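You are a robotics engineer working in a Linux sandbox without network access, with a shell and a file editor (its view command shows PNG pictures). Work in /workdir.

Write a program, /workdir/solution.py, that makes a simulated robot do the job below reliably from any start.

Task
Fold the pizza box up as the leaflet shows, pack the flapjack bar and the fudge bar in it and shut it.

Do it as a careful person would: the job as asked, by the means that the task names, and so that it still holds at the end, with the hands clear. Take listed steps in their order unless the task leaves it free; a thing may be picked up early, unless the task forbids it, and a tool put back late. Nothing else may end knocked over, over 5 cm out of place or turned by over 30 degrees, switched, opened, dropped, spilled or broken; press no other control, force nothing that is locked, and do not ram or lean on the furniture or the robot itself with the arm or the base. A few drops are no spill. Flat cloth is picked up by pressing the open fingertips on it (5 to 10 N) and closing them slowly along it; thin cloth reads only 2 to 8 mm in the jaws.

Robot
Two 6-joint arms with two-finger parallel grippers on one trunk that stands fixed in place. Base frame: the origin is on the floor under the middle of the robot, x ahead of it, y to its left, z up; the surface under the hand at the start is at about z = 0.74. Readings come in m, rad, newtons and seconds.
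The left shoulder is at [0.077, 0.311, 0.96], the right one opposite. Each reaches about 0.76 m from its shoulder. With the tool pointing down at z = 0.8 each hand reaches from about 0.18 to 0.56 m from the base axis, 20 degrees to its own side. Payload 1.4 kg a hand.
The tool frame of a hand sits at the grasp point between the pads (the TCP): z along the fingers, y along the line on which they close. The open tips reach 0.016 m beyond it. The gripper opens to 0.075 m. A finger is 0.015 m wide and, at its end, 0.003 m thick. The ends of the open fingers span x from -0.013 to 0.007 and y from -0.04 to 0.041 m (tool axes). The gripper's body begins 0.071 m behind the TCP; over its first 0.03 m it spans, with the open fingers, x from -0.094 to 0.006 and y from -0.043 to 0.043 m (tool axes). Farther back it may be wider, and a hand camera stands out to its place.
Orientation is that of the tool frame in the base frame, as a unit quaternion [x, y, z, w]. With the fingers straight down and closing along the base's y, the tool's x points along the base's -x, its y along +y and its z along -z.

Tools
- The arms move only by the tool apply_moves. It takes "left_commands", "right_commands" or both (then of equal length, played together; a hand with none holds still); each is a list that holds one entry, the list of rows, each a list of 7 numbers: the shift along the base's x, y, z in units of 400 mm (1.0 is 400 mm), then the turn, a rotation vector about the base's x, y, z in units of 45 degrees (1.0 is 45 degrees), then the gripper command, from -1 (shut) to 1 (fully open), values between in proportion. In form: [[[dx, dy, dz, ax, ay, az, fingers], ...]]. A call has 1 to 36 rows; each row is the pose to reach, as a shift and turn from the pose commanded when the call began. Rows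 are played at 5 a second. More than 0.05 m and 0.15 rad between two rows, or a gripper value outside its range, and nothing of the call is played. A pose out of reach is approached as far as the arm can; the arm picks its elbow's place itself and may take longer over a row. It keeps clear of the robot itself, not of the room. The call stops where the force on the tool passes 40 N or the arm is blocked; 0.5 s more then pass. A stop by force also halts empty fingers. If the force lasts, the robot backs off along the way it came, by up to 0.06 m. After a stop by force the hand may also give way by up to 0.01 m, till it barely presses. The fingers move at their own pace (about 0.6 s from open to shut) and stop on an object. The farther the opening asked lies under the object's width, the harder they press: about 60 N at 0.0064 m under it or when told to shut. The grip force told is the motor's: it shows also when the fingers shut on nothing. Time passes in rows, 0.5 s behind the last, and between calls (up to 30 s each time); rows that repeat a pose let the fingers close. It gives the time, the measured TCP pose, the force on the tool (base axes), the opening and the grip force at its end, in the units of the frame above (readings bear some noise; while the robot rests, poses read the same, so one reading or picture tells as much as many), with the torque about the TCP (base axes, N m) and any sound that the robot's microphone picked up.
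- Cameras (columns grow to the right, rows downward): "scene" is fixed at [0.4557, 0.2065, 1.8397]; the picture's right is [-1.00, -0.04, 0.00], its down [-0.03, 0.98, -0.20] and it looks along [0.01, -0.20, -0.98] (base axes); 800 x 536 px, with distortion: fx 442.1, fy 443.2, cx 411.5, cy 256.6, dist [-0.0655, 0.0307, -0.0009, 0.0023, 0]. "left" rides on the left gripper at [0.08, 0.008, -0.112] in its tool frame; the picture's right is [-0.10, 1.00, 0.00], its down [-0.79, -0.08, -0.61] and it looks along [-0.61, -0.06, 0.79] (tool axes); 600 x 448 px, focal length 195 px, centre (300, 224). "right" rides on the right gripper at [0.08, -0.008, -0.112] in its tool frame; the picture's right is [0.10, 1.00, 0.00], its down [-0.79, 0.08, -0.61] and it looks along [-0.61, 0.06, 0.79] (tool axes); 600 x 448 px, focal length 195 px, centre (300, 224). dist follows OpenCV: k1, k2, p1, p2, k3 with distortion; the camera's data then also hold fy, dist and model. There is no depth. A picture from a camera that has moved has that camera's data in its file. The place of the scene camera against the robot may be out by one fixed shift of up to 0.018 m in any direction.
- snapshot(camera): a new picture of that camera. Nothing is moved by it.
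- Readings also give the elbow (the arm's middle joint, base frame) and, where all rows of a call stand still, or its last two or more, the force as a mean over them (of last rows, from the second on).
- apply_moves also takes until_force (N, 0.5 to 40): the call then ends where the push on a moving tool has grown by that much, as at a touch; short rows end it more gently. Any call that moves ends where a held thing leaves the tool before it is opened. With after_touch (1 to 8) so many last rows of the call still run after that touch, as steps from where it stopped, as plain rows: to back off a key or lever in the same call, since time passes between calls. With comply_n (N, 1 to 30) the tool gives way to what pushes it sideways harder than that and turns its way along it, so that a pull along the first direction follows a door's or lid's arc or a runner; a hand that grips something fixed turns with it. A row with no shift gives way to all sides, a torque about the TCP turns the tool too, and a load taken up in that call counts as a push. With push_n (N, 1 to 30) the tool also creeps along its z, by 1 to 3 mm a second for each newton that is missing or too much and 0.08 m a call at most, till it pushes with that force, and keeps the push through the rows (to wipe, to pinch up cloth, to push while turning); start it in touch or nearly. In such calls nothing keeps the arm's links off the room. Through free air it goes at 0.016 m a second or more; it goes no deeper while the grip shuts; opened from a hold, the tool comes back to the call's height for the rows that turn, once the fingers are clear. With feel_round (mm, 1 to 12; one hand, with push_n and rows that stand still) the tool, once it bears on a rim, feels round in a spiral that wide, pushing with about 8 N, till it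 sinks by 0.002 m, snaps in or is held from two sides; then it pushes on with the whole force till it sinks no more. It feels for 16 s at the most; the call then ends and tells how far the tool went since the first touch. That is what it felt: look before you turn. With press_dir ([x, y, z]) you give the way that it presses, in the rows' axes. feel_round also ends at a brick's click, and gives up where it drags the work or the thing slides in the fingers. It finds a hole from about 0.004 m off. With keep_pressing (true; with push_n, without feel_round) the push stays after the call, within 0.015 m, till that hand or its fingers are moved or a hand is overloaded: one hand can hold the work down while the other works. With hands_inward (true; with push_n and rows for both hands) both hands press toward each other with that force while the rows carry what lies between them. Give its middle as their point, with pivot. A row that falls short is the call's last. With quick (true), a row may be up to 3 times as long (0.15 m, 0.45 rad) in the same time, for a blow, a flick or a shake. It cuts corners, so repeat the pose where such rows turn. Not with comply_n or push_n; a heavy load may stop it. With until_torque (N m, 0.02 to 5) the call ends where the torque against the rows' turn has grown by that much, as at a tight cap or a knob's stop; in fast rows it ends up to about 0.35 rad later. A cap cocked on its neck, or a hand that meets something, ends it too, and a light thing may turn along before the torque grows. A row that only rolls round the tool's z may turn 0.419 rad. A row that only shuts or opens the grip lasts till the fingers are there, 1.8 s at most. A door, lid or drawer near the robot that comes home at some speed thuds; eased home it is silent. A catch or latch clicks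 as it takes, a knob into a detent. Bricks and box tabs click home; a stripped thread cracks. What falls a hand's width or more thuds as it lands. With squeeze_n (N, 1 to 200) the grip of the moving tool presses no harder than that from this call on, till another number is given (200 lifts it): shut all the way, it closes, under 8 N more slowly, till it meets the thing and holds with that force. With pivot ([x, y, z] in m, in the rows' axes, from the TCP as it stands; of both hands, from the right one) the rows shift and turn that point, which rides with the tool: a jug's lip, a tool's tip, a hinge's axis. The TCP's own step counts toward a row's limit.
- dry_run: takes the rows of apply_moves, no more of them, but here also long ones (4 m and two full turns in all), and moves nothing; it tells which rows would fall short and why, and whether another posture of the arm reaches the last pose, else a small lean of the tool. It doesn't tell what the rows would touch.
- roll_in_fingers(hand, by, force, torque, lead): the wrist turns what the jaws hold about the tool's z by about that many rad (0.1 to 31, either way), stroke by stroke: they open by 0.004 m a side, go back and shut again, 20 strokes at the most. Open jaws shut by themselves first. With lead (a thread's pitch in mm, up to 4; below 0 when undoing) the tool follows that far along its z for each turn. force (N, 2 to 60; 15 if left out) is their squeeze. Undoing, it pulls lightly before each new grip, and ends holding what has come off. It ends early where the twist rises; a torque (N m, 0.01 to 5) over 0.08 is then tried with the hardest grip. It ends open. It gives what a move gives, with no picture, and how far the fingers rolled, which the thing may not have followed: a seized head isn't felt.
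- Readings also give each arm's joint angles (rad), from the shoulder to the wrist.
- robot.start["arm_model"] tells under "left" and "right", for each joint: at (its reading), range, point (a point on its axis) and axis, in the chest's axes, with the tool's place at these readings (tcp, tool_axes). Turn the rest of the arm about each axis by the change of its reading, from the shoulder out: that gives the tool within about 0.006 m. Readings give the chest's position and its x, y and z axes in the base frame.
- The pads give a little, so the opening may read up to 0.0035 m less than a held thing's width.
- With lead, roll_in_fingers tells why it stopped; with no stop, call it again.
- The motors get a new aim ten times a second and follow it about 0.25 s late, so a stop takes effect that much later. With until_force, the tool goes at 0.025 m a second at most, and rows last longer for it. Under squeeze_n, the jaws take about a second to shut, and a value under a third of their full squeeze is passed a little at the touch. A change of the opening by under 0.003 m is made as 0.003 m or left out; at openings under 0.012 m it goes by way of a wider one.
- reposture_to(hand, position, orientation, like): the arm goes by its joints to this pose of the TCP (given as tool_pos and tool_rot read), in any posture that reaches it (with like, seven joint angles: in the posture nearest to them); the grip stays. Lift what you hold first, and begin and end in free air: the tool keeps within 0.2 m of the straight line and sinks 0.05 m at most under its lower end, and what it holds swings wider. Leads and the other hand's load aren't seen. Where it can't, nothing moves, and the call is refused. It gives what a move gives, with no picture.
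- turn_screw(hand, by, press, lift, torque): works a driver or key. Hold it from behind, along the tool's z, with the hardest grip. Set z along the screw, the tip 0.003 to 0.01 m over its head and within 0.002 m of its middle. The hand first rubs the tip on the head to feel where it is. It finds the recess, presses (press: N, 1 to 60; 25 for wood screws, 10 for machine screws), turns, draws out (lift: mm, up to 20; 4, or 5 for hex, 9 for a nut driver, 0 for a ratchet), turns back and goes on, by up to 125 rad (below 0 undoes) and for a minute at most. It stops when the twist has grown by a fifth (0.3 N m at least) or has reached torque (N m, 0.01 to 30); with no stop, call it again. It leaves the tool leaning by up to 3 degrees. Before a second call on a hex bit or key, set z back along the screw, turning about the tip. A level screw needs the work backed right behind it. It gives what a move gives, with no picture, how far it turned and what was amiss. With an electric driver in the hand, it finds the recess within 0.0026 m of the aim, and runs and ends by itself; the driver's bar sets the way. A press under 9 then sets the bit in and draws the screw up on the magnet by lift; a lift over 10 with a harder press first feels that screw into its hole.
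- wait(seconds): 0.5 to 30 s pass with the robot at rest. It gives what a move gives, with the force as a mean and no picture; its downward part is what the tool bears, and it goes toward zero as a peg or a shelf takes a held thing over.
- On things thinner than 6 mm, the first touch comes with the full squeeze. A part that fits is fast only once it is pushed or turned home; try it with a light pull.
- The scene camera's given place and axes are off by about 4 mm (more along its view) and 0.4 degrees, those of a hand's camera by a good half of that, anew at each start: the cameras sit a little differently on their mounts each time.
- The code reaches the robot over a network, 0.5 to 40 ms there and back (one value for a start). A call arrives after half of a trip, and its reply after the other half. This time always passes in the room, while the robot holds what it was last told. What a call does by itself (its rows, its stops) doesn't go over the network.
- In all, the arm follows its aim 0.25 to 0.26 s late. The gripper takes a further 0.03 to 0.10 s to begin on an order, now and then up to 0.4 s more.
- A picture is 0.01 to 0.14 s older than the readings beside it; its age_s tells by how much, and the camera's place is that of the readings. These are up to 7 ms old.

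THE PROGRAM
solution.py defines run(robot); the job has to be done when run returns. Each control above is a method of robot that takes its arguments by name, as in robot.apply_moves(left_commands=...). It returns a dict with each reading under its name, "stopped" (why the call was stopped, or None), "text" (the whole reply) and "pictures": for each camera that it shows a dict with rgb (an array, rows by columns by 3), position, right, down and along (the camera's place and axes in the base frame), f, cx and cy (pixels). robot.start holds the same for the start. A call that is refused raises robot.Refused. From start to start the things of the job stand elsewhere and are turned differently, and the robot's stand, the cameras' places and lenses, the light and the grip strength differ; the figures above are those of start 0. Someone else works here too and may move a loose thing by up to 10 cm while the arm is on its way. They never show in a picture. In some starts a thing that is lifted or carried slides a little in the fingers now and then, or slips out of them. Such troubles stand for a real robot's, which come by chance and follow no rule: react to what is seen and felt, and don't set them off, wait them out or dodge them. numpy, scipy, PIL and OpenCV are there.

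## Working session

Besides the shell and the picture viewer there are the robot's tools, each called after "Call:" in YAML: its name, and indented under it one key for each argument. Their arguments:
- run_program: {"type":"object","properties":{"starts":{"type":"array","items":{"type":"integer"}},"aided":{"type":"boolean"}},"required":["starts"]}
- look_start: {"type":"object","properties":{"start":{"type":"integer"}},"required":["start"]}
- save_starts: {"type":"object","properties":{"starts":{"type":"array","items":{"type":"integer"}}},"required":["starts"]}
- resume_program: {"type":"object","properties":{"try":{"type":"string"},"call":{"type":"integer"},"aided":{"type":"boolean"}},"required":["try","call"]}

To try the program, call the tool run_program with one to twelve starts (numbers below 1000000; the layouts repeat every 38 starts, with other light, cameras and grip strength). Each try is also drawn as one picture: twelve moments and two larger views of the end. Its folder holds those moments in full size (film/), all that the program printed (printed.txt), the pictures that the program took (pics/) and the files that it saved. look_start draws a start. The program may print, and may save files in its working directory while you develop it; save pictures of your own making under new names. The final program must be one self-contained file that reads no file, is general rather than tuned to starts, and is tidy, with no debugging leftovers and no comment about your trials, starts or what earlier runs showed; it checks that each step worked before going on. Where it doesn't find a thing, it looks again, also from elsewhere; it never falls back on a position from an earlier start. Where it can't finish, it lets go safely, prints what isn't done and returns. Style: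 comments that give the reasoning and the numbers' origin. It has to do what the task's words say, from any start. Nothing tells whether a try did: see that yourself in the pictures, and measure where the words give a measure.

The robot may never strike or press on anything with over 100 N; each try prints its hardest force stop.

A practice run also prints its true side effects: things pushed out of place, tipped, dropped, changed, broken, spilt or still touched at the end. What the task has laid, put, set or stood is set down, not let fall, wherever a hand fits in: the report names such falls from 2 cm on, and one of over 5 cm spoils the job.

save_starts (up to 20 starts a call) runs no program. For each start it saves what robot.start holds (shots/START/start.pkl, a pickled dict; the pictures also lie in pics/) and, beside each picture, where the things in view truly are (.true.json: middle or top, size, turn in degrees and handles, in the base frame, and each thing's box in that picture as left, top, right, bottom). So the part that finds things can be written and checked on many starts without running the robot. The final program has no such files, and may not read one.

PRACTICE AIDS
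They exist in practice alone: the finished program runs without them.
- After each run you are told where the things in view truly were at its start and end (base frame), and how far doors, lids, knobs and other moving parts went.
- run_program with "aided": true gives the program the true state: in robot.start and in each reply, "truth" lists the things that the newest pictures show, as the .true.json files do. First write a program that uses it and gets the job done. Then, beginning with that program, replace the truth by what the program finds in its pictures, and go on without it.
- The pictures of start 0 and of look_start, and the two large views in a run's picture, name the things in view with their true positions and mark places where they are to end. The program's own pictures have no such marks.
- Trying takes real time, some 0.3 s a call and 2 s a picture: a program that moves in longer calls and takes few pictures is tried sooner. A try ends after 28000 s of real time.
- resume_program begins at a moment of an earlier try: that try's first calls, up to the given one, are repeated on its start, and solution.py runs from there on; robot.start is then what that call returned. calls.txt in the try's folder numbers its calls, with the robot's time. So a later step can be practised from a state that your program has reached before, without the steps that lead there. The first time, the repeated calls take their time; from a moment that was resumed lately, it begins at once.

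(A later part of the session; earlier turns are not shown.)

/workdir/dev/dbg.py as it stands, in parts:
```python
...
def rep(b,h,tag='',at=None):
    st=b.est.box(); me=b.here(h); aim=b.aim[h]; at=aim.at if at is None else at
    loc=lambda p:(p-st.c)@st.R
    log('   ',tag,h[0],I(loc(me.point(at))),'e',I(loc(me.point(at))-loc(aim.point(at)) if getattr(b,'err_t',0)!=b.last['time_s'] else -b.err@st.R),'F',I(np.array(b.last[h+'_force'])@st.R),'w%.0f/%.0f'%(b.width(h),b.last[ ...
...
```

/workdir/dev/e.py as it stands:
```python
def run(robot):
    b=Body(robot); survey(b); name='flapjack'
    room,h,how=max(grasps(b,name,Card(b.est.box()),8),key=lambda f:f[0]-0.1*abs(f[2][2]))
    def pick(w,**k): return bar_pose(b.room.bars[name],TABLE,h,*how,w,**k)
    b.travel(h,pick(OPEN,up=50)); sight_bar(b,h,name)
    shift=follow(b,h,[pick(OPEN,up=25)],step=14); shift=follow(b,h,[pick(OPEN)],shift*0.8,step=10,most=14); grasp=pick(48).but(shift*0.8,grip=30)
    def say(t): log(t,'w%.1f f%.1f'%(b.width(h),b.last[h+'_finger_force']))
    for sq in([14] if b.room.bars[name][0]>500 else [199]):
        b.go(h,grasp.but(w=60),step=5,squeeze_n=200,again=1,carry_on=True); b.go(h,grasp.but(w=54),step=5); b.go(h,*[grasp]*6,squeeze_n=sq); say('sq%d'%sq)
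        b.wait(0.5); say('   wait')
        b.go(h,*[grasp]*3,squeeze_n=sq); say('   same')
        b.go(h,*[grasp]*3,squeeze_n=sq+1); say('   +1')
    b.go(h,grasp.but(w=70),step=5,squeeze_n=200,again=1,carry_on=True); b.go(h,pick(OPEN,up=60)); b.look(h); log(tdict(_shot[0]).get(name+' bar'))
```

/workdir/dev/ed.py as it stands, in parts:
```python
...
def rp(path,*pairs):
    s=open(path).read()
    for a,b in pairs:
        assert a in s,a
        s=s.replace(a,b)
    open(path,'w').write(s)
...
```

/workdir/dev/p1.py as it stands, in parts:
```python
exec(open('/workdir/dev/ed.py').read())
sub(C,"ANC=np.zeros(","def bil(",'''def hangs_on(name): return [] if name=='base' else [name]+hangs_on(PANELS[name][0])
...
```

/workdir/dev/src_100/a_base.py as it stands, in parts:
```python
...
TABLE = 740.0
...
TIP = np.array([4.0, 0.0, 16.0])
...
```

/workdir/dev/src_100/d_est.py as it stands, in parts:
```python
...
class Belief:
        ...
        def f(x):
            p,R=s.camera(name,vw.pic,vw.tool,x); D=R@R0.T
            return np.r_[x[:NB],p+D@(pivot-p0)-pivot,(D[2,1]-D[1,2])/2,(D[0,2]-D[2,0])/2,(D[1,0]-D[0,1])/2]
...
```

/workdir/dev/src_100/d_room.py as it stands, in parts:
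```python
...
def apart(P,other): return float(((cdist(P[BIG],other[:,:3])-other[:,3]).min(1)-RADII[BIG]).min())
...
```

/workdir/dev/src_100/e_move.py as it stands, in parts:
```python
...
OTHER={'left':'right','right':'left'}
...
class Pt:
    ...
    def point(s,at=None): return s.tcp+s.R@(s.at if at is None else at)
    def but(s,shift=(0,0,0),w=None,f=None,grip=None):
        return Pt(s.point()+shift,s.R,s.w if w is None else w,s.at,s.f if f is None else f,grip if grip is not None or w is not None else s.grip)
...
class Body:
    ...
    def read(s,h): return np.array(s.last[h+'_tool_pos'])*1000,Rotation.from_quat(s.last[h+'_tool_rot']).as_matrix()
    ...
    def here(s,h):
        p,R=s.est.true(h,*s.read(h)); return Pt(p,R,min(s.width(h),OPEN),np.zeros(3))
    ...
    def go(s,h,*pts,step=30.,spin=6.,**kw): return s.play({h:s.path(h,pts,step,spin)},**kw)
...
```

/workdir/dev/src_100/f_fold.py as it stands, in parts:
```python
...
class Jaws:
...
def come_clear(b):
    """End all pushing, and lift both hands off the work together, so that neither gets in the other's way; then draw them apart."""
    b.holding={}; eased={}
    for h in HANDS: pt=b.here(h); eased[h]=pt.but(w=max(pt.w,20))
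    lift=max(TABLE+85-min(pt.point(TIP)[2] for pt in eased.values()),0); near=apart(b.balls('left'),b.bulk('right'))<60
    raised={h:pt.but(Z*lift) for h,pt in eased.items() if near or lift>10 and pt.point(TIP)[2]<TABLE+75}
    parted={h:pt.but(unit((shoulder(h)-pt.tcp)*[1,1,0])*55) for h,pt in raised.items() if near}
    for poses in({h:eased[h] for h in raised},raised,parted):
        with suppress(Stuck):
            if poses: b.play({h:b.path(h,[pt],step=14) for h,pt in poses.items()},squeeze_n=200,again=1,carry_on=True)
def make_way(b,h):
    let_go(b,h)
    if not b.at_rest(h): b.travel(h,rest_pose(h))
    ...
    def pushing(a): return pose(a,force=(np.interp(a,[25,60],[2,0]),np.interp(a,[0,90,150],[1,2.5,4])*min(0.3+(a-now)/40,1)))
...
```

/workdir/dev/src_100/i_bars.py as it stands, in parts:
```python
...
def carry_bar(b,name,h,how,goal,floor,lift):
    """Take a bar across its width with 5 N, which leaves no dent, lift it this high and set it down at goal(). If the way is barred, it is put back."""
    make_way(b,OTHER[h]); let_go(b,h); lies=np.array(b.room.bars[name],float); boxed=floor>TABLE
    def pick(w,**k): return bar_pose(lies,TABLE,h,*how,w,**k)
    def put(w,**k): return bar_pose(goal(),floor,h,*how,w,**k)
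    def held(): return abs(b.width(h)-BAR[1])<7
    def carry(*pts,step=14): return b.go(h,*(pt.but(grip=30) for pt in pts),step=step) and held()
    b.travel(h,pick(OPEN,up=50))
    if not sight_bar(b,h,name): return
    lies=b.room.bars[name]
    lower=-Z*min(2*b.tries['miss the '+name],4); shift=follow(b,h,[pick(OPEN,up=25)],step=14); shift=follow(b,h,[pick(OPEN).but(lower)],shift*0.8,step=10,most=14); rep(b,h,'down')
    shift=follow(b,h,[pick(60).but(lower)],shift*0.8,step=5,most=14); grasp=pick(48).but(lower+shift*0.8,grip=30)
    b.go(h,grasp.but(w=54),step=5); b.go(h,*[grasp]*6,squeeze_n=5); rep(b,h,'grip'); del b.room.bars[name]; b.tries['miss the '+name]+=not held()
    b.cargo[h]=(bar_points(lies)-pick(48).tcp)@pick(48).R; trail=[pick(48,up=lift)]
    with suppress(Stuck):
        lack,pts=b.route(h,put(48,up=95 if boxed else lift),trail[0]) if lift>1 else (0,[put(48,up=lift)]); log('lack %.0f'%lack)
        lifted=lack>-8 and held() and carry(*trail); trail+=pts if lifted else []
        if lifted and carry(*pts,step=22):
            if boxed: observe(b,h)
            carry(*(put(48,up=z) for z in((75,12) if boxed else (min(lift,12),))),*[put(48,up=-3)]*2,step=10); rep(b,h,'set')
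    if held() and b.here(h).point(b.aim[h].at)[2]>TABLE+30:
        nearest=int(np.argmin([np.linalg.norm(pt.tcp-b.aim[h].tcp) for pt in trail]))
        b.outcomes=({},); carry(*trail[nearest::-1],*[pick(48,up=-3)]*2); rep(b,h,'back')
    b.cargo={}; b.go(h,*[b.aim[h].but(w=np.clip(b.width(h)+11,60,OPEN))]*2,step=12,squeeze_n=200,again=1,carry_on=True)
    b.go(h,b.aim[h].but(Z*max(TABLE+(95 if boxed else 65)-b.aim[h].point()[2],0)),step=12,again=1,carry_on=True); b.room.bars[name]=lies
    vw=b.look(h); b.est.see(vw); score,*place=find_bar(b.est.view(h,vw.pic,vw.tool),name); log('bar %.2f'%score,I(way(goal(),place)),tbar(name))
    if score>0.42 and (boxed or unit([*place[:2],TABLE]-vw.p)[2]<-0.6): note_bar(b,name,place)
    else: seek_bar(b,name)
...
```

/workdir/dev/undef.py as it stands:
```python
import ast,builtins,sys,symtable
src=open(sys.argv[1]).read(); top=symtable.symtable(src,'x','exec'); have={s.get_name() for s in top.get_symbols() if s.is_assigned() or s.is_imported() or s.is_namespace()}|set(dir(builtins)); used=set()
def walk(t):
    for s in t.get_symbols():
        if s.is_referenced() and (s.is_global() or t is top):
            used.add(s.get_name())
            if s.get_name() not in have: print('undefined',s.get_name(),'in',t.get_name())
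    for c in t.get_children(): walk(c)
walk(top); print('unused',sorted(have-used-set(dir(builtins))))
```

```bash
cd /workdir && : > dev/e.py && python3 - <<'E'
exec(open('/workdir/dev/ed.py').read())
rp(I,("""    b.go(h,grasp.but(w=54),step=5); b.go(h,*[grasp]*6,squeeze_n=5); rep(b,h,'grip'); del b.room.bars[name]; b.tries['miss the '+name]+=not held()
""","""    b.go(h,grasp.but(w=54),step=5)
    for squeeze in(5,7,8):
        b.go(h,*[grasp]*6,squeeze_n=squeeze); rep(b,h,'grip')
        if b.last[h+'_finger_force']>5.5 or not held(): break
    del b.room.bars[name]; b.tries['miss the '+name]+=not held()
"""),("Take a bar across its width with 5 N, which leaves no dent, lift it","Take a bar across its width with a light grip, lift it"))
rp(F,("""    b.holding={}; eased={}
""","""    for h in[OTHER[g] for g in b.holding if OTHER[g] not in b.holding]:
        with suppress(Stuck):
            if b.here(h).point(TIP)[2]>TABLE+70 and not b.aim[h].f.any(): make_way(b,h)
    b.holding={}; eased={}
"""),("End all pushing, and lift both hands off the work together, so that neither gets in the other's way; then draw them apart.","End all pushing. A hand that is above the work leaves first; else both are lifted off it together, so that neither gets in the other's way, and then drawn apart."))
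E
grep -B22 'STUCK' runs/100_start84/out.txt | cut -c1-150 | head -16; cat src/h_lid.py
```

```text
    eased l 87,46,3 e -1,1,-9 F -1,-2,9 w9/13 | 
press 11 88,-58,52,5,24,13
  v76r  0.94/62 ~front=91 top=82 inner=97 side+=89 fear+=90 side-=88 fear-=90 
    15 r 84,-56,55 e -3,2,0 F -1,2,15 w2/0 | 
   !!  ['heard: click, click']
    30 r 81,-55,49 e -6,3,-6 F 1,-2,28 w1/0 | 
  v77l  0.84/146 ~ 
@27 947.6
#lift the flap 3:r,-1,48,-6  t948 cpu239
  v78r  0.84/180 ~ 
    catch r -338,51,0 e 0,6,1 F -1,-1,26 w50/11 | 
   !!  ["right OOR: row 1 (row 1: the arm would meet the robot's body; short by 0.011 m and 0.122 rad)"]
   !!  ["right OOR: row 1 (row 1: the arm would meet the robot's body; short by 0.004 m and 0.087 rad)"]
   !!  ["right OOR: row 1 (row 1: the arm would meet the robot's body; short by 0.003 m and 0.105 rad)"]
   !!  ["right OOR: row 1 (row 1: the arm would meet the robot's body; short by 0.004 m and 0.122 rad)"]
   !!  ["right OOR: row 1 (row 1: the arm would meet the robot's body; short by 0.005 m and 0.14 rad)"]
# ---------------------------------------------------------------- the back wall and the lid
def raised(total,fold=0): return {'back':min(total-fold,90),'lid':max(total-90,fold)}
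FLOOR=((-35,40),(-55,55),0)
def lay_pose(st,h,total,reach,v,*lean,press=0):
    """Shut fingertips on the inside of the lid, `reach` from the back crease."""
    out,up=arc(reach,total); return hold_pose(st,h,-91.6-out,v,0,*lean,up=up,press=press)
def plan_lay(b,st,draws=100):
    now=lid_angle(st); cards=[Card(st),Card(with_angles(st,raised(0)))]
    def keys(*how): return [(lay_pose(st,how[0],a,*how[1:]),c,touch) for a,c,touch in((now+15,cards[0],()),(now,cards[0],('lid',)),(0,cards[1],('lid',)))]
    def plan(h):
        score,how=search(lambda *x:rate(b,h,keys(h,*x))-0.05*np.hypot(*x[2:4]),(90,190),(-50,50),(-20,40),(-30,30),(-100,100),draws=draws)
        return score,[h]+how,keys(h,*how),FLOOR
    return best_pair(b,st,[plan(h) for h in HANDS],draws)
def lay_lid(b,plan):
    """Lay the lid back on the table, which has to bear it while its wings and its flap are creased."""
    _,(h,*how),hold=plan; take_hold(b,h,hold)
    st=b.est.box(); b.travel(h,lay_pose(st,h,lid_angle(st)+15,*how)); st=observe(b,h); now=lid_angle(st); pt=lay_pose(st,h,0,*how,press=6)
    b.outcomes=({'back':(-2,10),'lid':(-6,4)},{'back':(8,now+5),'lid':(-8,8)})
    b.go(h,*(lay_pose(st,h,a,*how) for a in np.linspace(now+10,0,8)),pt,pt,step=12,again=1); rep(b,h,'laid'); b.wait(4*b.tries['lay the lid back'])
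    b.go(h,*(lay_pose(st,h,a,*how) for a in(0,10,20,now+15)),step=12,again=1); review(b,h)
def wing_pose(st,total,goal,name,h,sign,reach,first,last,w=24,out=0,pull=0):
    """The jaws astride a standing wing. They close along the back crease, so the wing may pivot between the pads as the lid rises."""
    F,t=with_angles(st,{**raised(total),name:90}).frames()[name]; p=t+F@[-144.6-reach-pull,np.sign(PANELS[name][1][1])*(82+26),0]
    y=st.R[:,1]*sign; R=rot(st.R[:,1],first+(last-first)*total/goal)@np.array([cross(y,-Z),y,-Z]).T
    return Pt(p-R[:,2]*out,R,w,(-3,0,4),-F[:,0]*pull/3)
def flap_pose(st,total,goal,name,h,sign,along,pitch,pivot,first,last,w=24,out=0,pull=0):
    """The jaws astride the raised edge of the lid's flap, 20 mm deep. On the way in, the outer fingertip passes under that edge, close to the table."""
    lean=first+(last-first)*total/goal; J=Jaws(st,'back',h,sign,along,pitch+pivot*total/goal)
    if out: return J.pose(1,arc(226,total)+[np.interp(out,[10,25],[34,50]),np.interp(out,[25,50],[3.5,43])],lean,w*1.2)
    return J.pose(0,arc(226+pull,total)+arc(25,90+lean),lean,w*1.2,arc(pull/2,total))
# The part that is gripped, the hand's pose, how far the lid is raised and how far it is let back, and the ranges of the pose's arguments.
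Lift=namedtuple('Lift','parts pose goal rest ranges')
BY_FLAP=Lift(['flap'],flap_pose,93,0,((-40,40),(-45,45),(-35,35),(-45,-20),(-15,20)))
BY_WING=Lift(['wing+','wing-'],wing_pose,80,0.55,((100,138),(-35,15),(-15,45)))
def plan_raise(b,st,lift,draws=100):
    stages=np.array([0,0.5,1,lift.rest])*lift.goal; cards=[Card(with_angles(st,raised(a))) for a in stages]
    def keys(name,*how):
        def pose(k,**kw): return lift.pose(st,stages[k],lift.goal,name,*how,**kw)
        return [(pose(0,w=36,out=50),cards[0],()),(pose(0,w=36,out=25),cards[0],(name,'flap')),*((pose(k,w=10),cards[k],(name,'flap')) for k in range(3)),(pose(3,w=30,out=50),cards[3],())]
    def plan(h):
        def score(name,sign,*x): return rate(b,h,keys(name,h,sign,*x))-(0.2*x[2]+0.03*x[1] if lift is BY_WING else np.abs(np.subtract(x,[0,0,0,-45,6]))@[0.03,0.08,0.06,0.15,0.1])
        value,(name,*how)=search(score,lift.parts,[1,-1],*lift.ranges,draws=2*draws)
        return value,[h,name]+how,keys(name,h,*how),FLOOR
    return best_pair(b,st,[plan(h) for h in HANDS],draws)
def plan_handle(b,st,draws=100):
    """A pinch that lifts the flap's edge, at a place where the lid can then be raised by it."""
    worth,how=plan_pinch(b,st,'flap',draws)
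    return min(worth,plan_raise(b,with_angles(st,{'flap':22}),BY_FLAP,draws)[0]) if worth>-15 else worth,how
def raise_lid(b,plan,lift):
    """Fold the back wall up: lift the lid, pulling a little so that its own crease stays straight, keep it up, and let it back."""
    _,(h,name,*how),hold=plan; take_hold(b,h,hold)
    def pose(a,**k): return lift.pose(st,a,lift.goal,name,h,*how,**k)
    st=b.est.box(); b.travel(h,pose(0,w=36,out=50)); st=observe(b,h)
    if lift is BY_WING: b.outcomes=({'back':(5,45),'lid':(-5,5)},{'back':(-2,8),name:(40,100)})
    else: b.outcomes=({'back':(-2,8),'lid':(-5,5),name:(12,45)},{'back':(8,45),'lid':(-5,15),name:(12,45)})
    shift=follow(b,h,[pose(0,w=36,out=25)],step=14); rep(b,h,'down'); shift=follow(b,h,[pose(0,w=32,out=10),pose(0,w=30)],shift*0.8,step=8); rep(b,h,'in'); shut=pose(0,w=0).but(shift*0.5)
    b.go(h,shut,shut,shut,shut,step=3,squeeze_n=8); rep(b,h,'grasp'); last=0
    for a in np.linspace(0,lift.goal,5)[1:]:
        if b.width(h)<1.2: break
        shift=follow(b,h,[pose(t,w=0,pull=4) for t in np.linspace(last,a,6)[1:]],shift*0.7,step=14,most=14); last=a; rep(b,h,'%.0f'%a)
    else: b.back_folded|=lift is BY_FLAP and b.width(h)>1.2; b.wait(5 if lift.rest else 1)
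    rest=last*lift.rest; b.go(h,*(pose(a,w=0,pull=2) for a in np.linspace(last,rest,10)[1:]),step=16,again=1,carry_on=True); rep(b,h,'back')
    b.go(h,pose(rest,w=26),pose(rest,w=30,out=25),pose(rest,w=30,out=50),step=14,squeeze_n=200,again=1,carry_on=True)
    review(b,h)
def lid_fold(st):
    """The angle of the lid's own crease if an earlier go has creased it, else 0."""
    return st.ang['lid']*(st.ang['lid']>20)
def lid_pose(J,fold,total,lean,gap=0,push=0):
    """Shut fingers behind the lid: under its front edge at first, then sliding down to its middle.
    Once the lid's crease has been folded it gives before the back wall rises, so the fingers push next to it until the wall is upright."""
    face=max(total,104+lean); inset=np.interp(total,*(([70,100,min(90+fold,146),156],[42,155,155,93]) if fold else ([10,40,70,115],[32,40,42,93])))
    tip=arc(53,raised(total,fold)['back'])+arc(173,total)-arc(inset,face)+arc(1.3+3*np.cos(np.radians(face-90-lean)),face-90)
    return J.pose(0,(tip[0]+gap,max(tip[1],5)),lean,0,arc(push,total+90))
def overhang(st):
    """How far outside the lid the fingers must come down: beyond the flap, and beyond a back wall that leans out."""
    back,total=np.radians([st.ang['back'],min(lid_angle(st),90)])
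    return 38+45*max(np.cos(np.radians(lid_angle(st)+st.ang['flap'])),0)+53*max(np.cos(back)-np.cos(total),0)
def lid_angle(st): return st.ang['back']+st.ang['lid']
def lid_height(st): return (arc(53,st.ang['back'])+arc(173,lid_angle(st)))[1]
def plan_swing(b,st,h,draws=100):
    now,fold=min(lid_angle(st),140),lid_fold(st); stages=[a for a in(70,110,130) if a>now-6]; cards=[Card(st)]+[Card(with_angles(st,raised(a,fold))) for a in stages]
    def keys(sign,along,pitch,lean):
        J=Jaws(st,'back',h,sign,along,pitch); first=lid_pose(J,fold,now-6,lean,gap=overhang(st))
        return [(first.but(Z*65),cards[0],()),(first,cards[0],())]+[(lid_pose(J,fold,a,lean),c,NAMES) for a,c in zip(stages,cards[1:])]
    score,how=search(lambda *x:rate(b,h,keys(*x))-0.1*abs(x[1])-0.03*abs(x[2])-0.3*abs(x[3]+40),[1,-1],(-30,30),(-45,45),(-48,-32),draws=2*draws)
    value=min(score,plan_tuck(b,st,OTHER[h],b.bulk(h,lid_pose(Jaws(st,'back',h,*how[:3]),fold,165,how[3])),draws//2)[0]) if score>-15 else score
    return value,[h]+how,keys(*how),RIM
def plan_shut(b,st,draws=100): return best_pair(b,st,[plan_swing(b,st,h,draws) for h in HANDS],draws)
TUCK_RISE=26
def tuck_pose(J,rise,flap,gap=0,push=0):
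    """Shut fingers reach 15 mm below the flap's edge, while the lid stands `rise` degrees above level, but stay above the rim. The finger's flank is nearly upright, so its push doesn't draw the lid down."""
    edge=[-183.2,53]+arc(173,rise)+arc(45,rise-flap); up=max(edge[1]-15,np.interp(rise,[11,20],[60,66]))
    return J.pose(0,(edge[0]+4-0.18*max(edge[1]-up,0)+gap,up),-23,0,(-push,0))
def plan_tuck(b,st,h,other,draws=150):
    stages=((TUCK_RISE,st.ang['flap']),(TUCK_RISE,110),(11,101)); cards=[Card(with_angles(st,{**raised(180-e),'flap':a})) for e,a in stages]
    def score(sign,along,pitch):
        J=Jaws(st,'front',h,sign,along,pitch)
        keys=[(tuck_pose(J,*stages[0],gap=25),cards[0],())]+[(tuck_pose(J,*a),c,('flap','lid','top','inner','front')) for a,c in zip(stages,cards)]
        return rate(b,h,keys,other)-0.15*abs(along)-0.05*abs(pitch)
    return search(score,[1,-1],(-25,25),(-45,45),draws=draws)
AJAR=({'back':(35,75),'lid':(25,70),'flap':(35,75)},{'back':(84,92),'lid':(65,86),'flap':(20,100)},{'back':(5,50),'lid':(-5,20),'flap':(35,75)},{'back':(10,40),'lid':(20,55),'flap':(35,75)})
LID=('back','lid','flap')
SPRUNG=(55,48,55)
LID_STATES=((89,92,88),(88,80,95),(88,70,60),(80,58,55),SPRUNG,(27,40,55),(27,7,55))
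def expect_lid(b,angles,sd):
    for n,a in zip(LID,angles): b.est.expect(n,a,sd)
def shut_lid(b,plan):
    """Swing the lid over with one hand, turn its flap down with the other, and press it home."""
    _,(*how,lean),hold=plan; h=how[0]; g=OTHER[h]; take_hold(b,h,hold)
    st=b.est.box(); b.travel(h,lid_pose(Jaws(st,'back',*how),lid_fold(st),min(lid_angle(st),140)-6,lean,gap=overhang(st)).but(Z*65))
    st=observe(b,h); K=Jaws(st,'back',*how); now=min(lid_angle(st),140)-6; fold=lid_fold(st)
    def pose(a,**k): return lid_pose(K,fold,a,lean,**k)
    b.outcomes=b.doubts=AJAR; b.checked=False
    shift=follow(b,h,[pose(now,gap=overhang(st))],step=14); shift=follow(b,h,[pose(now)],shift*0.7,step=10); rep(b,h,'under')
    for a in(40,70,110,130-fold/6,180-TUCK_RISE):
        if a>150: b.holding.pop(g); pt=b.aim[g].but(f=(0,0,0)); b.go(g,pt,pt.but(st.R@[15,0,10]),pt.but(st.R@[60,0,40]),step=20)
        if a>now: shift=follow(b,h,[pose(t,push=1) for t in np.linspace(now,a,int((a-now)/5)+2)[1:]],shift*0.7,step=14 if a<150 else 7,most=10); now=a; rep(b,h,str(a))
    expect_lid(b,(89,91-lid_rise(b,h),55),2)
    b.doubts=(); b.est.loosen(place=4,yaw=1.5,creases=1.5)
    try: tuck_flap(b,g,lambda a,push:pose(a,push=push).but(shift))
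    finally:
        b.go(h,*(lid_pose(K,0,a,lean) for a in np.linspace(min(179-lid_rise(b,h),178),100,9)[1:]),step=14); b.go(h,lid_pose(K,0,100,lean,gap=30).but(Z*100))
        expect_lid(b,SPRUNG,8); b.doubts=AJAR
    expect_lid(b,LID_STATES[0],1); b.outcomes=()
def lid_rise(b,h):
    """How far the lid stands above level, by the fingertips that lie on it."""
    st=b.est.box(); u,_,z=(b.here(h).point(TIP)-st.c)@st.R; return azimuth([u+91.6,z-56])+3
def tuck_flap(b,g,lid):
    """While the other hand keeps the lid ajar, carry the flap's edge in over the front wall; then the lid goes down until the wall has the flap, and is pressed home."""
    h=OTHER[g]; st=b.est.box(); value,how=plan_tuck(b,st,g,b.bulk(h,b.aim[h],lid(170,0))); log('tuck',fmt((value,how)))
    b.travel(g,tuck_pose(Jaws(st,'front',g,*how),TUCK_RISE,st.ang['flap'],gap=30))
    st=observe(b,g,steady=False); J=Jaws(st,'front',g,*how); rise=180-lid_angle(st); now=st.ang['flap']
    pt=tuck_pose(J,rise,now,gap=7); shift=settle(b,g,pt,follow(b,g,[pt],step=12)); rep(b,g,'on')
    def pose(t): return tuck_pose(J,rise,now+(0.7*rise+98-now)*t,gap=-2*t,push=0.5+2*t)
    for t in(0.5,1):
        shift=follow(b,g,[pose(k) for k in np.linspace(t-0.5,t,4)],shift*0.8,step=5,most=10); rep(b,g,str(t))
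    shift=settle(b,g,pose(1),shift,most=12); rep(b,g,'set'); steps=np.linspace(rise,11,7)[1:]; entered=False
    if b.err@J.out>-8:
        b.play({g:[tuck_pose(J,e,0.7*e+98,gap=-2,push=3).but(shift) for e in steps],h:[lid(180-e,2+k) for k,e in enumerate(steps)]},again=1); rep(b,g,'in'); rep(b,h,'in')
        for push in(8,13,18,23):
            b.go(h,*[lid(173,push)]*3,step=3,again=1); rep(b,h,'deeper%d %.0f'%(push,lid_rise(b,h))); entered=lid_rise(b,h)<13+push//16
            if entered: break
    b.go(g,tuck_pose(J,11,101,gap=6).but(Z*(3 if entered else 12)),tuck_pose(J,11,101,gap=65).but(Z*(50 if entered else 12)),step=10,again=1)
    if not entered: b.go(g,b.aim[g].but(J.out*15+Z*40)); raise Stuck('the flap does not go in')
    pt=lid(180,9); b.go(h,pt,pt,pt,step=3,again=1); rep(b,h,'home'); b.wait(min(6*b.tries['shut the lid'],30))
def cover(vw,evidence,corners):
    """The sum of the evidence within the outline that these panels have in the picture."""
    mask=np.zeros(evidence.shape,np.uint8)
    for P in corners: cv2.fillConvexPoly(mask,np.round(np.clip(vw.px(P),-3000,3000)*8).astype(np.int32),1,shift=3)
    return cv2.mean(evidence,mask)[0]*cv2.countNonZero(mask)
def lid_state(st,views):
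    """The state of the lid whose outline takes in most card and least table. A shut box shows few clear edges, and its shaded walls count for neither."""
    pixels=np.indices(views[0].card.shape)[::-1].reshape(2,-1).T.astype(float); found=[]
    evidence=[(vw.card-0.45)*(1-vw.grey)*(vw.room.on_table(vw.ground(pixels))>0).reshape(vw.card.shape) for vw in views]
    for angles in LID_STATES:
        F=frames({**st.ang,**dict(zip(LID,angles))}); corners=[F[n][1]+P@F[n][0][:,:2].T for n,P in zip(NAMES,POLY) if 'ear' not in n]
        def score(*shift):
            s=placed(st,place_of(st)+shift); return sum(cover(vw,e,[s.c+P@s.R.T for P in corners]) for vw,e in zip(views,evidence))
        found.append((*search(score,(-25,25),(-25,25),(-7,7),draws=120),angles))
    log('lid',[(I(f[0]),I(f[1])) for f in found]); _,shift,angles=max(found); return place_of(st)+shift,angles
def check_lid(b):
    """Card creeps back for some seconds, so the lid is left alone for a quarter of a minute. Seen at a slant from the side and from behind, a lid that has risen hides some table. Until that is known, the arms keep out of the lid's whole sweep."""
    st=b.est.box(); views=[]; b.room.keep_out=[block(st.c-10*st.R[:,0],azimuth(st.R[:,0]),[115,88,205])]
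    try:
        for h in HANDS: make_way(b,h)
        b.wait(15)
        for u,v in((0,220),(-230,0)):
            eye=st.c+st.R@[u,v,210]; h='left' if eye[1]>100 else 'right'; make_way(b,OTHER[h])
            go_to_view(b,h,st.c+st.R@[20,0,50],near=eye); views.append(b.look(h)); record(b,views[-1],None); log(I((views[-1].p-st.c)@st.R))
        make_way(b,h)
    finally: b.room.keep_out=[]
    place,angles=lid_state(st,views); b.est.locate(place,5)
    if abs(way(place_of(st),place)[:2]).max()>22: b.outcomes=(dict(zip(LID,((a-4,a+4) for a in LID_STATES[0]))),*AJAR); raise Lost('the box has moved')
    expect_lid(b,angles,1); b.checked=angles==LID_STATES[0]
    if not b.checked: b.outcomes=({n:(a-9,a+9) for n,a in zip(LID,angles)},)
```

```bash
cd /workdir; ls; ls src dev; wc -l src/*.py dev/final.py; cat dev/tidy.py
```

```text
dev
out.txt
pics
runs
shots
solution.py
src
start0
view
dev:
bench.py
bound.pkl
brief.sh
c1.pkl
c1.py
c2.py
c3.pkl
c3.py
call.py
chain.py
ck.py
dbg.py
dry.py
e.py
ed.py
final.py
fit.py
geo.py
last.sh
layouts.pkl
leaf.py
lib.py
m1.log
m2.log
map0.log
map0.pkl
map1.log
map1.pkl
maps.py
mk.sh
model.py
mont.py
notes1.txt
notes2.txt
off.py
p1.py
pairs.pkl
pairs2.pkl
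pairs3.pkl
sh.sh
show.sh
solution_072.py
src_069
src_072
src_081
src_093
src_096
src_098
src_100
src_old
step.sh
sum.sh
t1.py
t10.py
t11.py
t12.py
t13.py
t14.py
t15.py
t16.py
t17.py
t18.py
t19.py
t2.py
t20.py
t21.py
t22.py
t23.py
t24.py
t25.py
t26.py
t27.py
t28.py
t29.py
t3.py
t30.py
t31.py
t31b.py
t32.py
t33.py
t34.py
t35.py
t4.py
t40.py
t41.py
t42.py
t43.py
t44.py
t45.py
t46.py
t47.py
t48.py
t5.py
t50.py
t51.py
t52.py
t53.py
t54.py
t55.py
t56.py
t57.py
t58.py
t6.py
t60.py
t61.py
t62.py
t63.py
t64.py
t65.py
t7.py
t8.py
t9.py
tidy.py
tile.py
tmpl.py
top.py
true.py
undef.py

src:
a_base.py
b_box.py
c_see.py
c_tour.py
d_est.py
d_room.py
e_move.py
e_watch.py
f_fold.py
g_place.py
h_lid.py
i_bars.py
j_job.py
   126 src/a_base.py
    58 src/b_box.py
   153 src/c_see.py
   140 src/c_tour.py
    79 src/d_est.py
    70 src/d_room.py
   168 src/e_move.py
   100 src/e_watch.py
   336 src/f_fold.py
    81 src/g_place.py
   175 src/h_lid.py
   182 src/i_bars.py
    97 src/j_job.py
  3727 dev/final.py
  5492 total
"""Builds the final file from src/*.py and the notes."""
import ast,glob,io,re,sys,textwrap,tokenize,builtins
W=120
src=''.join(open(f).read() for f in sorted(glob.glob('/workdir/src/[a-y]_*.py')))
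src=src.replace("    b=Body(robot); work(b)\ndef work(b):\n","    b=Body(robot)\n").replace("; b.err_t=b.last['time_s']","")
tree=ast.parse(src); FN=(ast.FunctionDef,ast.ClassDef); BLOCKS=('body','orelse','finalbody')
def stmts(n): return sorted((x for x in ast.walk(n) if isinstance(x,ast.stmt) and x is not n),key=lambda x:(x.lineno,x.col_offset))
ALL=stmts(tree)
for x in ALL: x.notes=[]
for t in tokenize.generate_tokens(io.StringIO(src).readline):
    if t.type==tokenize.COMMENT:
        x=next(x for x in ALL if x.lineno>t.start[0]); c=t.string[1:].strip(); x.notes.append('## '+c.lstrip('- ') if c.startswith('---') else c)
def debug(x): return isinstance(x,ast.Expr) and isinstance(x.value,ast.Call) and getattr(x.value.func,'id','') in('log','rep','record','tell','told')
for n in ast.walk(tree):
    for f in BLOCKS:
        B=getattr(n,f,None)
        if isinstance(B,list) and B:
            B[:]=[x for x in B if not debug(x)]; assert B,ast.unparse(n)
ALL=stmts(tree); scopes={'module':tree}
for x in tree.body:
    if isinstance(x,FN): scopes[x.name]=x
    if isinstance(x,ast.ClassDef): scopes.update({x.name+'.'+y.name:y for y in x.body if isinstance(y,FN)})
squash=lambda t:re.sub(r'[\s()]','',t)
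class Src(ast._Unparser):
    def visit_Constant(s,n):
        if isinstance(n.value,float): s.write(re.sub(r'e-0','e-',repr(n.value)) if abs(n.value)<1e5 else '%g'%n.value if 0 else '1e6')
        elif isinstance(n.value,str) and '\\' in n.value: s.write("r'%s'"%n.value)
        else: super().visit_Constant(n)
    def visit_Call(s,n):
        if len(n.args)==1 and not n.keywords and isinstance(n.args[0],ast.GeneratorExp): s.set_precedence(ast._Precedence.ATOM,n.func); s.traverse(n.func); s.traverse(n.args[0])
        else: super().visit_Call(n)
    def visit_BoolOp(s,n):
        p=s.boolop_precedence[s.boolops[n.op.__class__.__name__]]
        with s.require_parens(p,n):
            for i,v in enumerate(n.values):
                if i: s.write(' %s '%s.boolops[n.op.__class__.__name__])
                s.set_precedence(p.next().next() if isinstance(v,ast.BoolOp) else p.next(),v); s.traverse(v)
    def visit_UnaryOp(s,n):
        if not isinstance(n.op,ast.Not): return super().visit_UnaryOp(n)
        with s.require_parens(ast._Precedence.NOT,n): s.write('not '); s.set_precedence(ast._Precedence.NOT,n.operand); s.traverse(n.operand)
    def visit_GeneratorExp(s,n): s.set_precedence(ast._Precedence.TEST,n.elt); super().visit_GeneratorExp(n)
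def code(n,bare=False):
    t=Src().visit(n); return t[1:-1] if bare and isinstance(n,ast.Tuple) and len(n.elts)>1 else t
maps={}; doc={}; cur=None
for line in ''.join(open(f).read() for f in sorted(glob.glob('/workdir/dev/notes*.txt'))).splitlines():
    if line.startswith('== '): cur,*m=line[3:].split(); assert cur in scopes,cur; maps.setdefault(cur,{}).update(x.split('=') for x in m)
    elif line.startswith('@ '):
        key,*text=line[2:].split(' || '); pool=tree.body if cur=='module' else stmts(scopes[cur]); x=next((x for x in pool if squash(code(x)).startswith(squash(key))),None)
        if x is None: print('no anchor',cur,key); continue
        x.notes=[c for c in x.notes if c.startswith('## ')]+text
    elif line.strip(): doc.setdefault(cur,[]).append('' if line=='|' else line)
for k,v in doc.items():
    n=scopes[k]
    if ast.get_docstring(n): del n.body[0]
    e=ast.Expr(ast.Constant('\n'.join(v))); e.notes=[]; n.body.insert(0,e)
# ---- names
GLOBAL=dict(Pt='Pose',bil='sample',pix='project',cam_of='camera_of',sym='symmetric',SAMP='RIM_SAMPLES',POLY='OUTLINES',ANC='MOVED_BY',NB='BOX_SIZE',RFLAT='RIDGE_FLAT',_bear='_back_ear',SHUT='SHUT_BALLS')
ATTR=dict(est='belief',ang='angles',c='centre',h='hand',cmd='sent',fric='friction',err='error',sat='saturation',val='value',lum='light',pic='picture',px='pixels',jac='jacobian',w='width',f='force')
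LOCAL=dict(st='box',h='hand',g='mate',vw='view',pt='pose',pts='poses',J='jaws',kw='options',rng='reach',sil='outer',idx='panel',ppm='vote',im='image',pic='picture',w='width',ang='angles',est='belief',err='error',deg='degrees')
KEYS=dict(w='width',f='force')
def names(n):
    for x in ast.walk(n):
        if isinstance(x,ast.Name): yield x,'id',not isinstance(x.ctx,ast.Load)
        elif isinstance(x,ast.arg): yield x,'arg',True
        elif isinstance(x,(*FN,ast.ExceptHandler)) and x is not n and x.name: yield x,'name',True
TOP={x.name for x in tree.body if isinstance(x,FN)}|{getattr(y,f) for x in tree.body if not isinstance(x,FN) for y,f,b in names(x) if b}
for key,n in scopes.items():
    if not isinstance(n,ast.FunctionDef): continue
    L=list(names(n)); used={getattr(x,f) for x,f,_ in L}; bound={getattr(x,f) for x,f,b in L if b}; m=dict(LOCAL)
    if '.' in key: m['s']='self'
    if key=='run' or any(isinstance(x,ast.arguments) and x.args and x.args[0].arg=='b' for x in ast.walk(n)): m['b']='body'
    if key in('Pt.__init__','Pt.but','Jaws.pose'): m['f']='force'
    if 'pose' in used: m['pt']='aim'
    if 'poses' in used: m['pts']='way_points'
    if 'options' in used: m['kw']='extra'
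    m.update(maps.get(key,{})); m={a:z for a,z in m.items() if a in bound and a!=z}
    for a,z in list(m.items()):
        if z in used and z not in m or list(m.values()).count(z)>1: print('clash',key,a,z); del m[a]
    assert not bound&set(GLOBAL),key
    loaded={x.id for x,f,b in L if not b}
    for x,f,b in L:
        a=getattr(x,f)
        if f=='id' and b and a not in loaded and a!='_' and not any(isinstance(y,ast.AugAssign) and y.target is x for y in ast.walk(n)): setattr(x,f,'_')
        elif a in m: setattr(x,f,m[a])
    if '-v' in sys.argv:
        hide={m.get(a,a) for a in bound}&(TOP|set(dir(builtins)))-{'_','X','Y','Z'}
        if hide: print('shadows',key,hide)
for x in ast.walk(tree):
    if isinstance(x,ast.Name): x.id=GLOBAL.get(x.id,x.id)
    elif isinstance(x,ast.Attribute) and getattr(x.value,'id','') not in('np','cv2'): x.attr=ATTR.get(x.attr,x.attr)
    elif isinstance(x,ast.keyword): x.arg=KEYS.get(x.arg,x.arg)
    elif isinstance(x,FN): x.name=GLOBAL.get(x.name,x.name) if x in tree.body else ATTR.get(x.name,x.name) if x.name in('px','jac') else x.name
# ---- layout
RANK=[(r' (?=for )',0),(r'(?<=,) ',1),(r'(?<=:) ',2),(r' (?=(if|else) )',3),(r' (?=or )',4),(r' (?=and )',5),(r' (?=(<|>|<=|>=|==|!=|in|not in|is) )',6),(r' (?=[|&] )',7),(r' (?=[+-] )',8),(r' (?=[*/@%] )',9)]
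def scan(t):
    "text with strings and bracket contents blanked, and the top-level bracket groups"
    out=[]; groups=[]; d=0; q=None
    for i,c in enumerate(t):
        if q: out.append('_'); q=None if c==q else q
        elif c in'\'"': q=c; out.append('_')
        elif c in'([{':
            if not d: a=i
            d+=1; out.append('_')
        elif c in')]}':
            d-=1; out.append('_')
            if not d: groups.append((a,i))
        else: out.append('_' if d else c)
    m=re.sub(r'(?<=lambda )[^:]*|(?<=for ).*? in ',lambda k:'_'*len(k.group()),''.join(out)); return m,groups
def cuts(t):
    m,_=scan(t)
    for pat,r in RANK:
        c=[k.start() for k in re.finditer(pat,m)]
        if r==0 and c: c=sorted(c+[k.start() for k in re.finditer(r' (?=if )',m) if k.start()>c[0]])
        if c: return c
    return []
def lay(t,col,base,tail=0,free=True):
    "lines of t starting at column col; later lines carry their own indent"
    if col+len(t)+tail<=W: return [t]
    c=cuts(t) if free else []
    if c:
        parts=[t[a+1:z] for a,z in zip([-1]+c,c+[len(t)])]; lines=[]; solo=False; each=len(parts)>2 and all(re.match(r"'[^']*': ",p) for p in parts) and len(t)>150
        for i,p in enumerate(parts):
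            end=tail*(i==len(parts)-1)
            if lines and not solo and not each and len(lines[-1])+1+len(p)+end<=W: lines[-1]+=' '+p
            else: L=lay(p,col,col,end); lines+=[' '*col+L[0]]+L[1:]; solo=len(L)>1
        return [lines[0][col:]]+lines[1:]
    best=None
    for a,z in scan(t)[1]:
        if z-a<4 or col+a+1>W: continue
        for hang in(0,1):
            at=base+4+4*(t.endswith(':') and not free) if hang else col+a+1
            if hang and at>=col+a+1: continue
            L=lay(t[a+1:z],at,at,len(t)-z+tail); L=([t[:a+1],' '*at+L[0]] if hang else [t[:a+1]+L[0]])+L[1:]; L[-1]+=t[z:]
            k=(cost(L,col,tail)+0.3*hang,L); best=k if best is None or k[0]<best[0] else best
    return best[1] if best else [t]
def cost(L,col,tail=0):
    ends=[col+len(L[0])]+[len(l) for l in L[1:]]; ends[-1]+=tail; ind={len(l)-len(l.lstrip()) for l in L[1:]}
    return len(L)+10*sum(max(e-W,0) for e in ends)+0.5*len(ind)+max(ind,default=0)/60
def line(head,value,end,ind):
    t=head+value+end
    if ind+len(t)<=W: return [' '*ind+t]
    plain=lay(t,ind,ind,0,False); opts=[(cost(plain,ind)+(1.2 if value and cuts(value) else 0),plain)]
    if value and cuts(value):
        for hang in(0,1):
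            at=ind+4+4*(end==':') if hang else ind+len(head)+1; L=lay(value,at,at,1+len(end)); L=([head+'(',' '*at+L[0]] if hang else [head+'('+L[0]])+L[1:]; L[-1]+=')'+end
            if end==':' and at==ind+4: L=L[:1]+['    '+l for l in L[1:]]
            opts.append((cost(L,ind)+0.3*hang,L))
    L=min(opts,key=lambda o:o[0])[1]; return [' '*ind+L[0]]+L[1:]
def simple(x): return not hasattr(x,'body')
def is_doc(x): return isinstance(x,ast.Expr) and isinstance(x.value,ast.Constant) and isinstance(x.value.value,str)
def block(B,ind,top=False):
    out=[]; pad=' '*ind
    for i,x in enumerate(B):
        prev=B[i-1] if i else None; notes=getattr(x,'notes',[]); head=any(c.startswith('## ') for c in notes)
        if prev is not None:
            if isinstance(x,FN) or isinstance(prev,FN) or head: out+=['']*(2 if top else 1)
            elif top and(notes or is_doc(prev) or getattr(x,'names',[0])[0] and isinstance(x,ast.Import) and x.names[0].name=='cv2'): out.append('')
        for c in notes:
            if c.startswith('## '): out+=['# '+'-'*(W-3-len(c[3:]))+' '+c[3:],'']
            else: out+=textwrap.wrap(c,W,initial_indent=pad+'# ',subsequent_indent=pad+'# ')
        if is_doc(x):
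            t=x.value.value; paras=[' '.join(p.split()) for p in re.split(r'\n\s*\n',t)]
            if len(paras)==1 and ind+len(paras[0])+6<=W: out.append(pad+'"""%s"""'%paras[0]); continue
            paras[0]='"""'+paras[0]
            for k,p in enumerate(paras): out+=['']*(k>0)+textwrap.wrap(p,W,initial_indent=pad,subsequent_indent=pad,break_on_hyphens=False)
            out.append(pad+'"""')
        elif isinstance(x,ast.Assign): out+=line(''.join(code(t,True)+' = ' for t in x.targets),code(x.value,True),'',ind)
        elif isinstance(x,ast.AugAssign): out+=line(code(x.target)+' '+Src.binop[type(x.op).__name__]+'= ',code(x.value,True),'',ind)
        elif isinstance(x,ast.Return) and x.value: out+=line('return ',code(x.value,True),'',ind)
        elif simple(x): out+=line(code(x).strip(),'','',ind)
        elif isinstance(x,ast.If):
            word='if '
            while True:
                out+=line(word,code(x.test),':',ind)+block(x.body,ind+4)
                if len(x.orelse)==1 and isinstance(x.orelse[0],ast.If) and not x.orelse[0].notes: x=x.orelse[0]; word='elif '
                else: break
            if x.orelse: out+=[pad+'else:']+block(x.orelse,ind+4)
        elif isinstance(x,ast.Try):
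            out+=[pad+'try:']+block(x.body,ind+4)
            for h in x.handlers: out+=[pad+'except '+code(h.type)+(' as '+h.name if h.name else '')+':']+block(h.body,ind+4)
            if x.finalbody: out+=[pad+'finally:']+block(x.finalbody,ind+4)
        else:
            if isinstance(x,ast.For): out+=line('for %s in '%code(x.target,True),code(x.iter),':',ind)
            elif isinstance(x,ast.While): out+=line('while ',code(x.test),':',ind)
            elif isinstance(x,ast.With): out+=line('with '+', '.join(map(code,x.items)),'',':',ind)
            elif isinstance(x,ast.ClassDef): out.append(pad+'class '+x.name+('(%s)'%code(x.bases[0]) if x.bases else '')+':')
            else: out+=line('def %s(%s)'%(x.name,code(x.args)),'',':',ind)
            out+=block(x.body,ind+4)
            if getattr(x,'orelse',0): out+=[pad+'else:']+block(x.orelse,ind+4)
    return out
text='\n'.join(block(tree.body,0,True))+'\n'
def plain(t):
    for x in ast.walk(t):
        if is_doc(x): x.value.value=' '.join(x.value.value.split())
    return ast.dump(t)
assert plain(ast.parse(text))==plain(tree),'the layout changed the code'
open('/workdir/dev/final.py','w').write(text); L=text.splitlines()
print(len(L),'lines',len(text),'bytes; too long:',[i+1 for i,l in enumerate(L) if len(l)>W])
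if '-v' in sys.argv: print('no doc:',[k for k,n in scopes.items() if not is_doc(n.body[0]) and len(stmts2:=[y for y in ast.walk(n) if isinstance(y,ast.stmt)])>4])
```

```bash
cd /workdir; python3 dev/tidy.py 2>&1 | tail -40; python3 dev/undef.py dev/final.py; wc dev/final.py
```

```text
no anchor carry_bar b.go(h,pick(54)
clash inverse h hand
3786 lines 175166 bytes; too long: []
unused ['name', 'run']
  3786  24789 175166 dev/final.py
```

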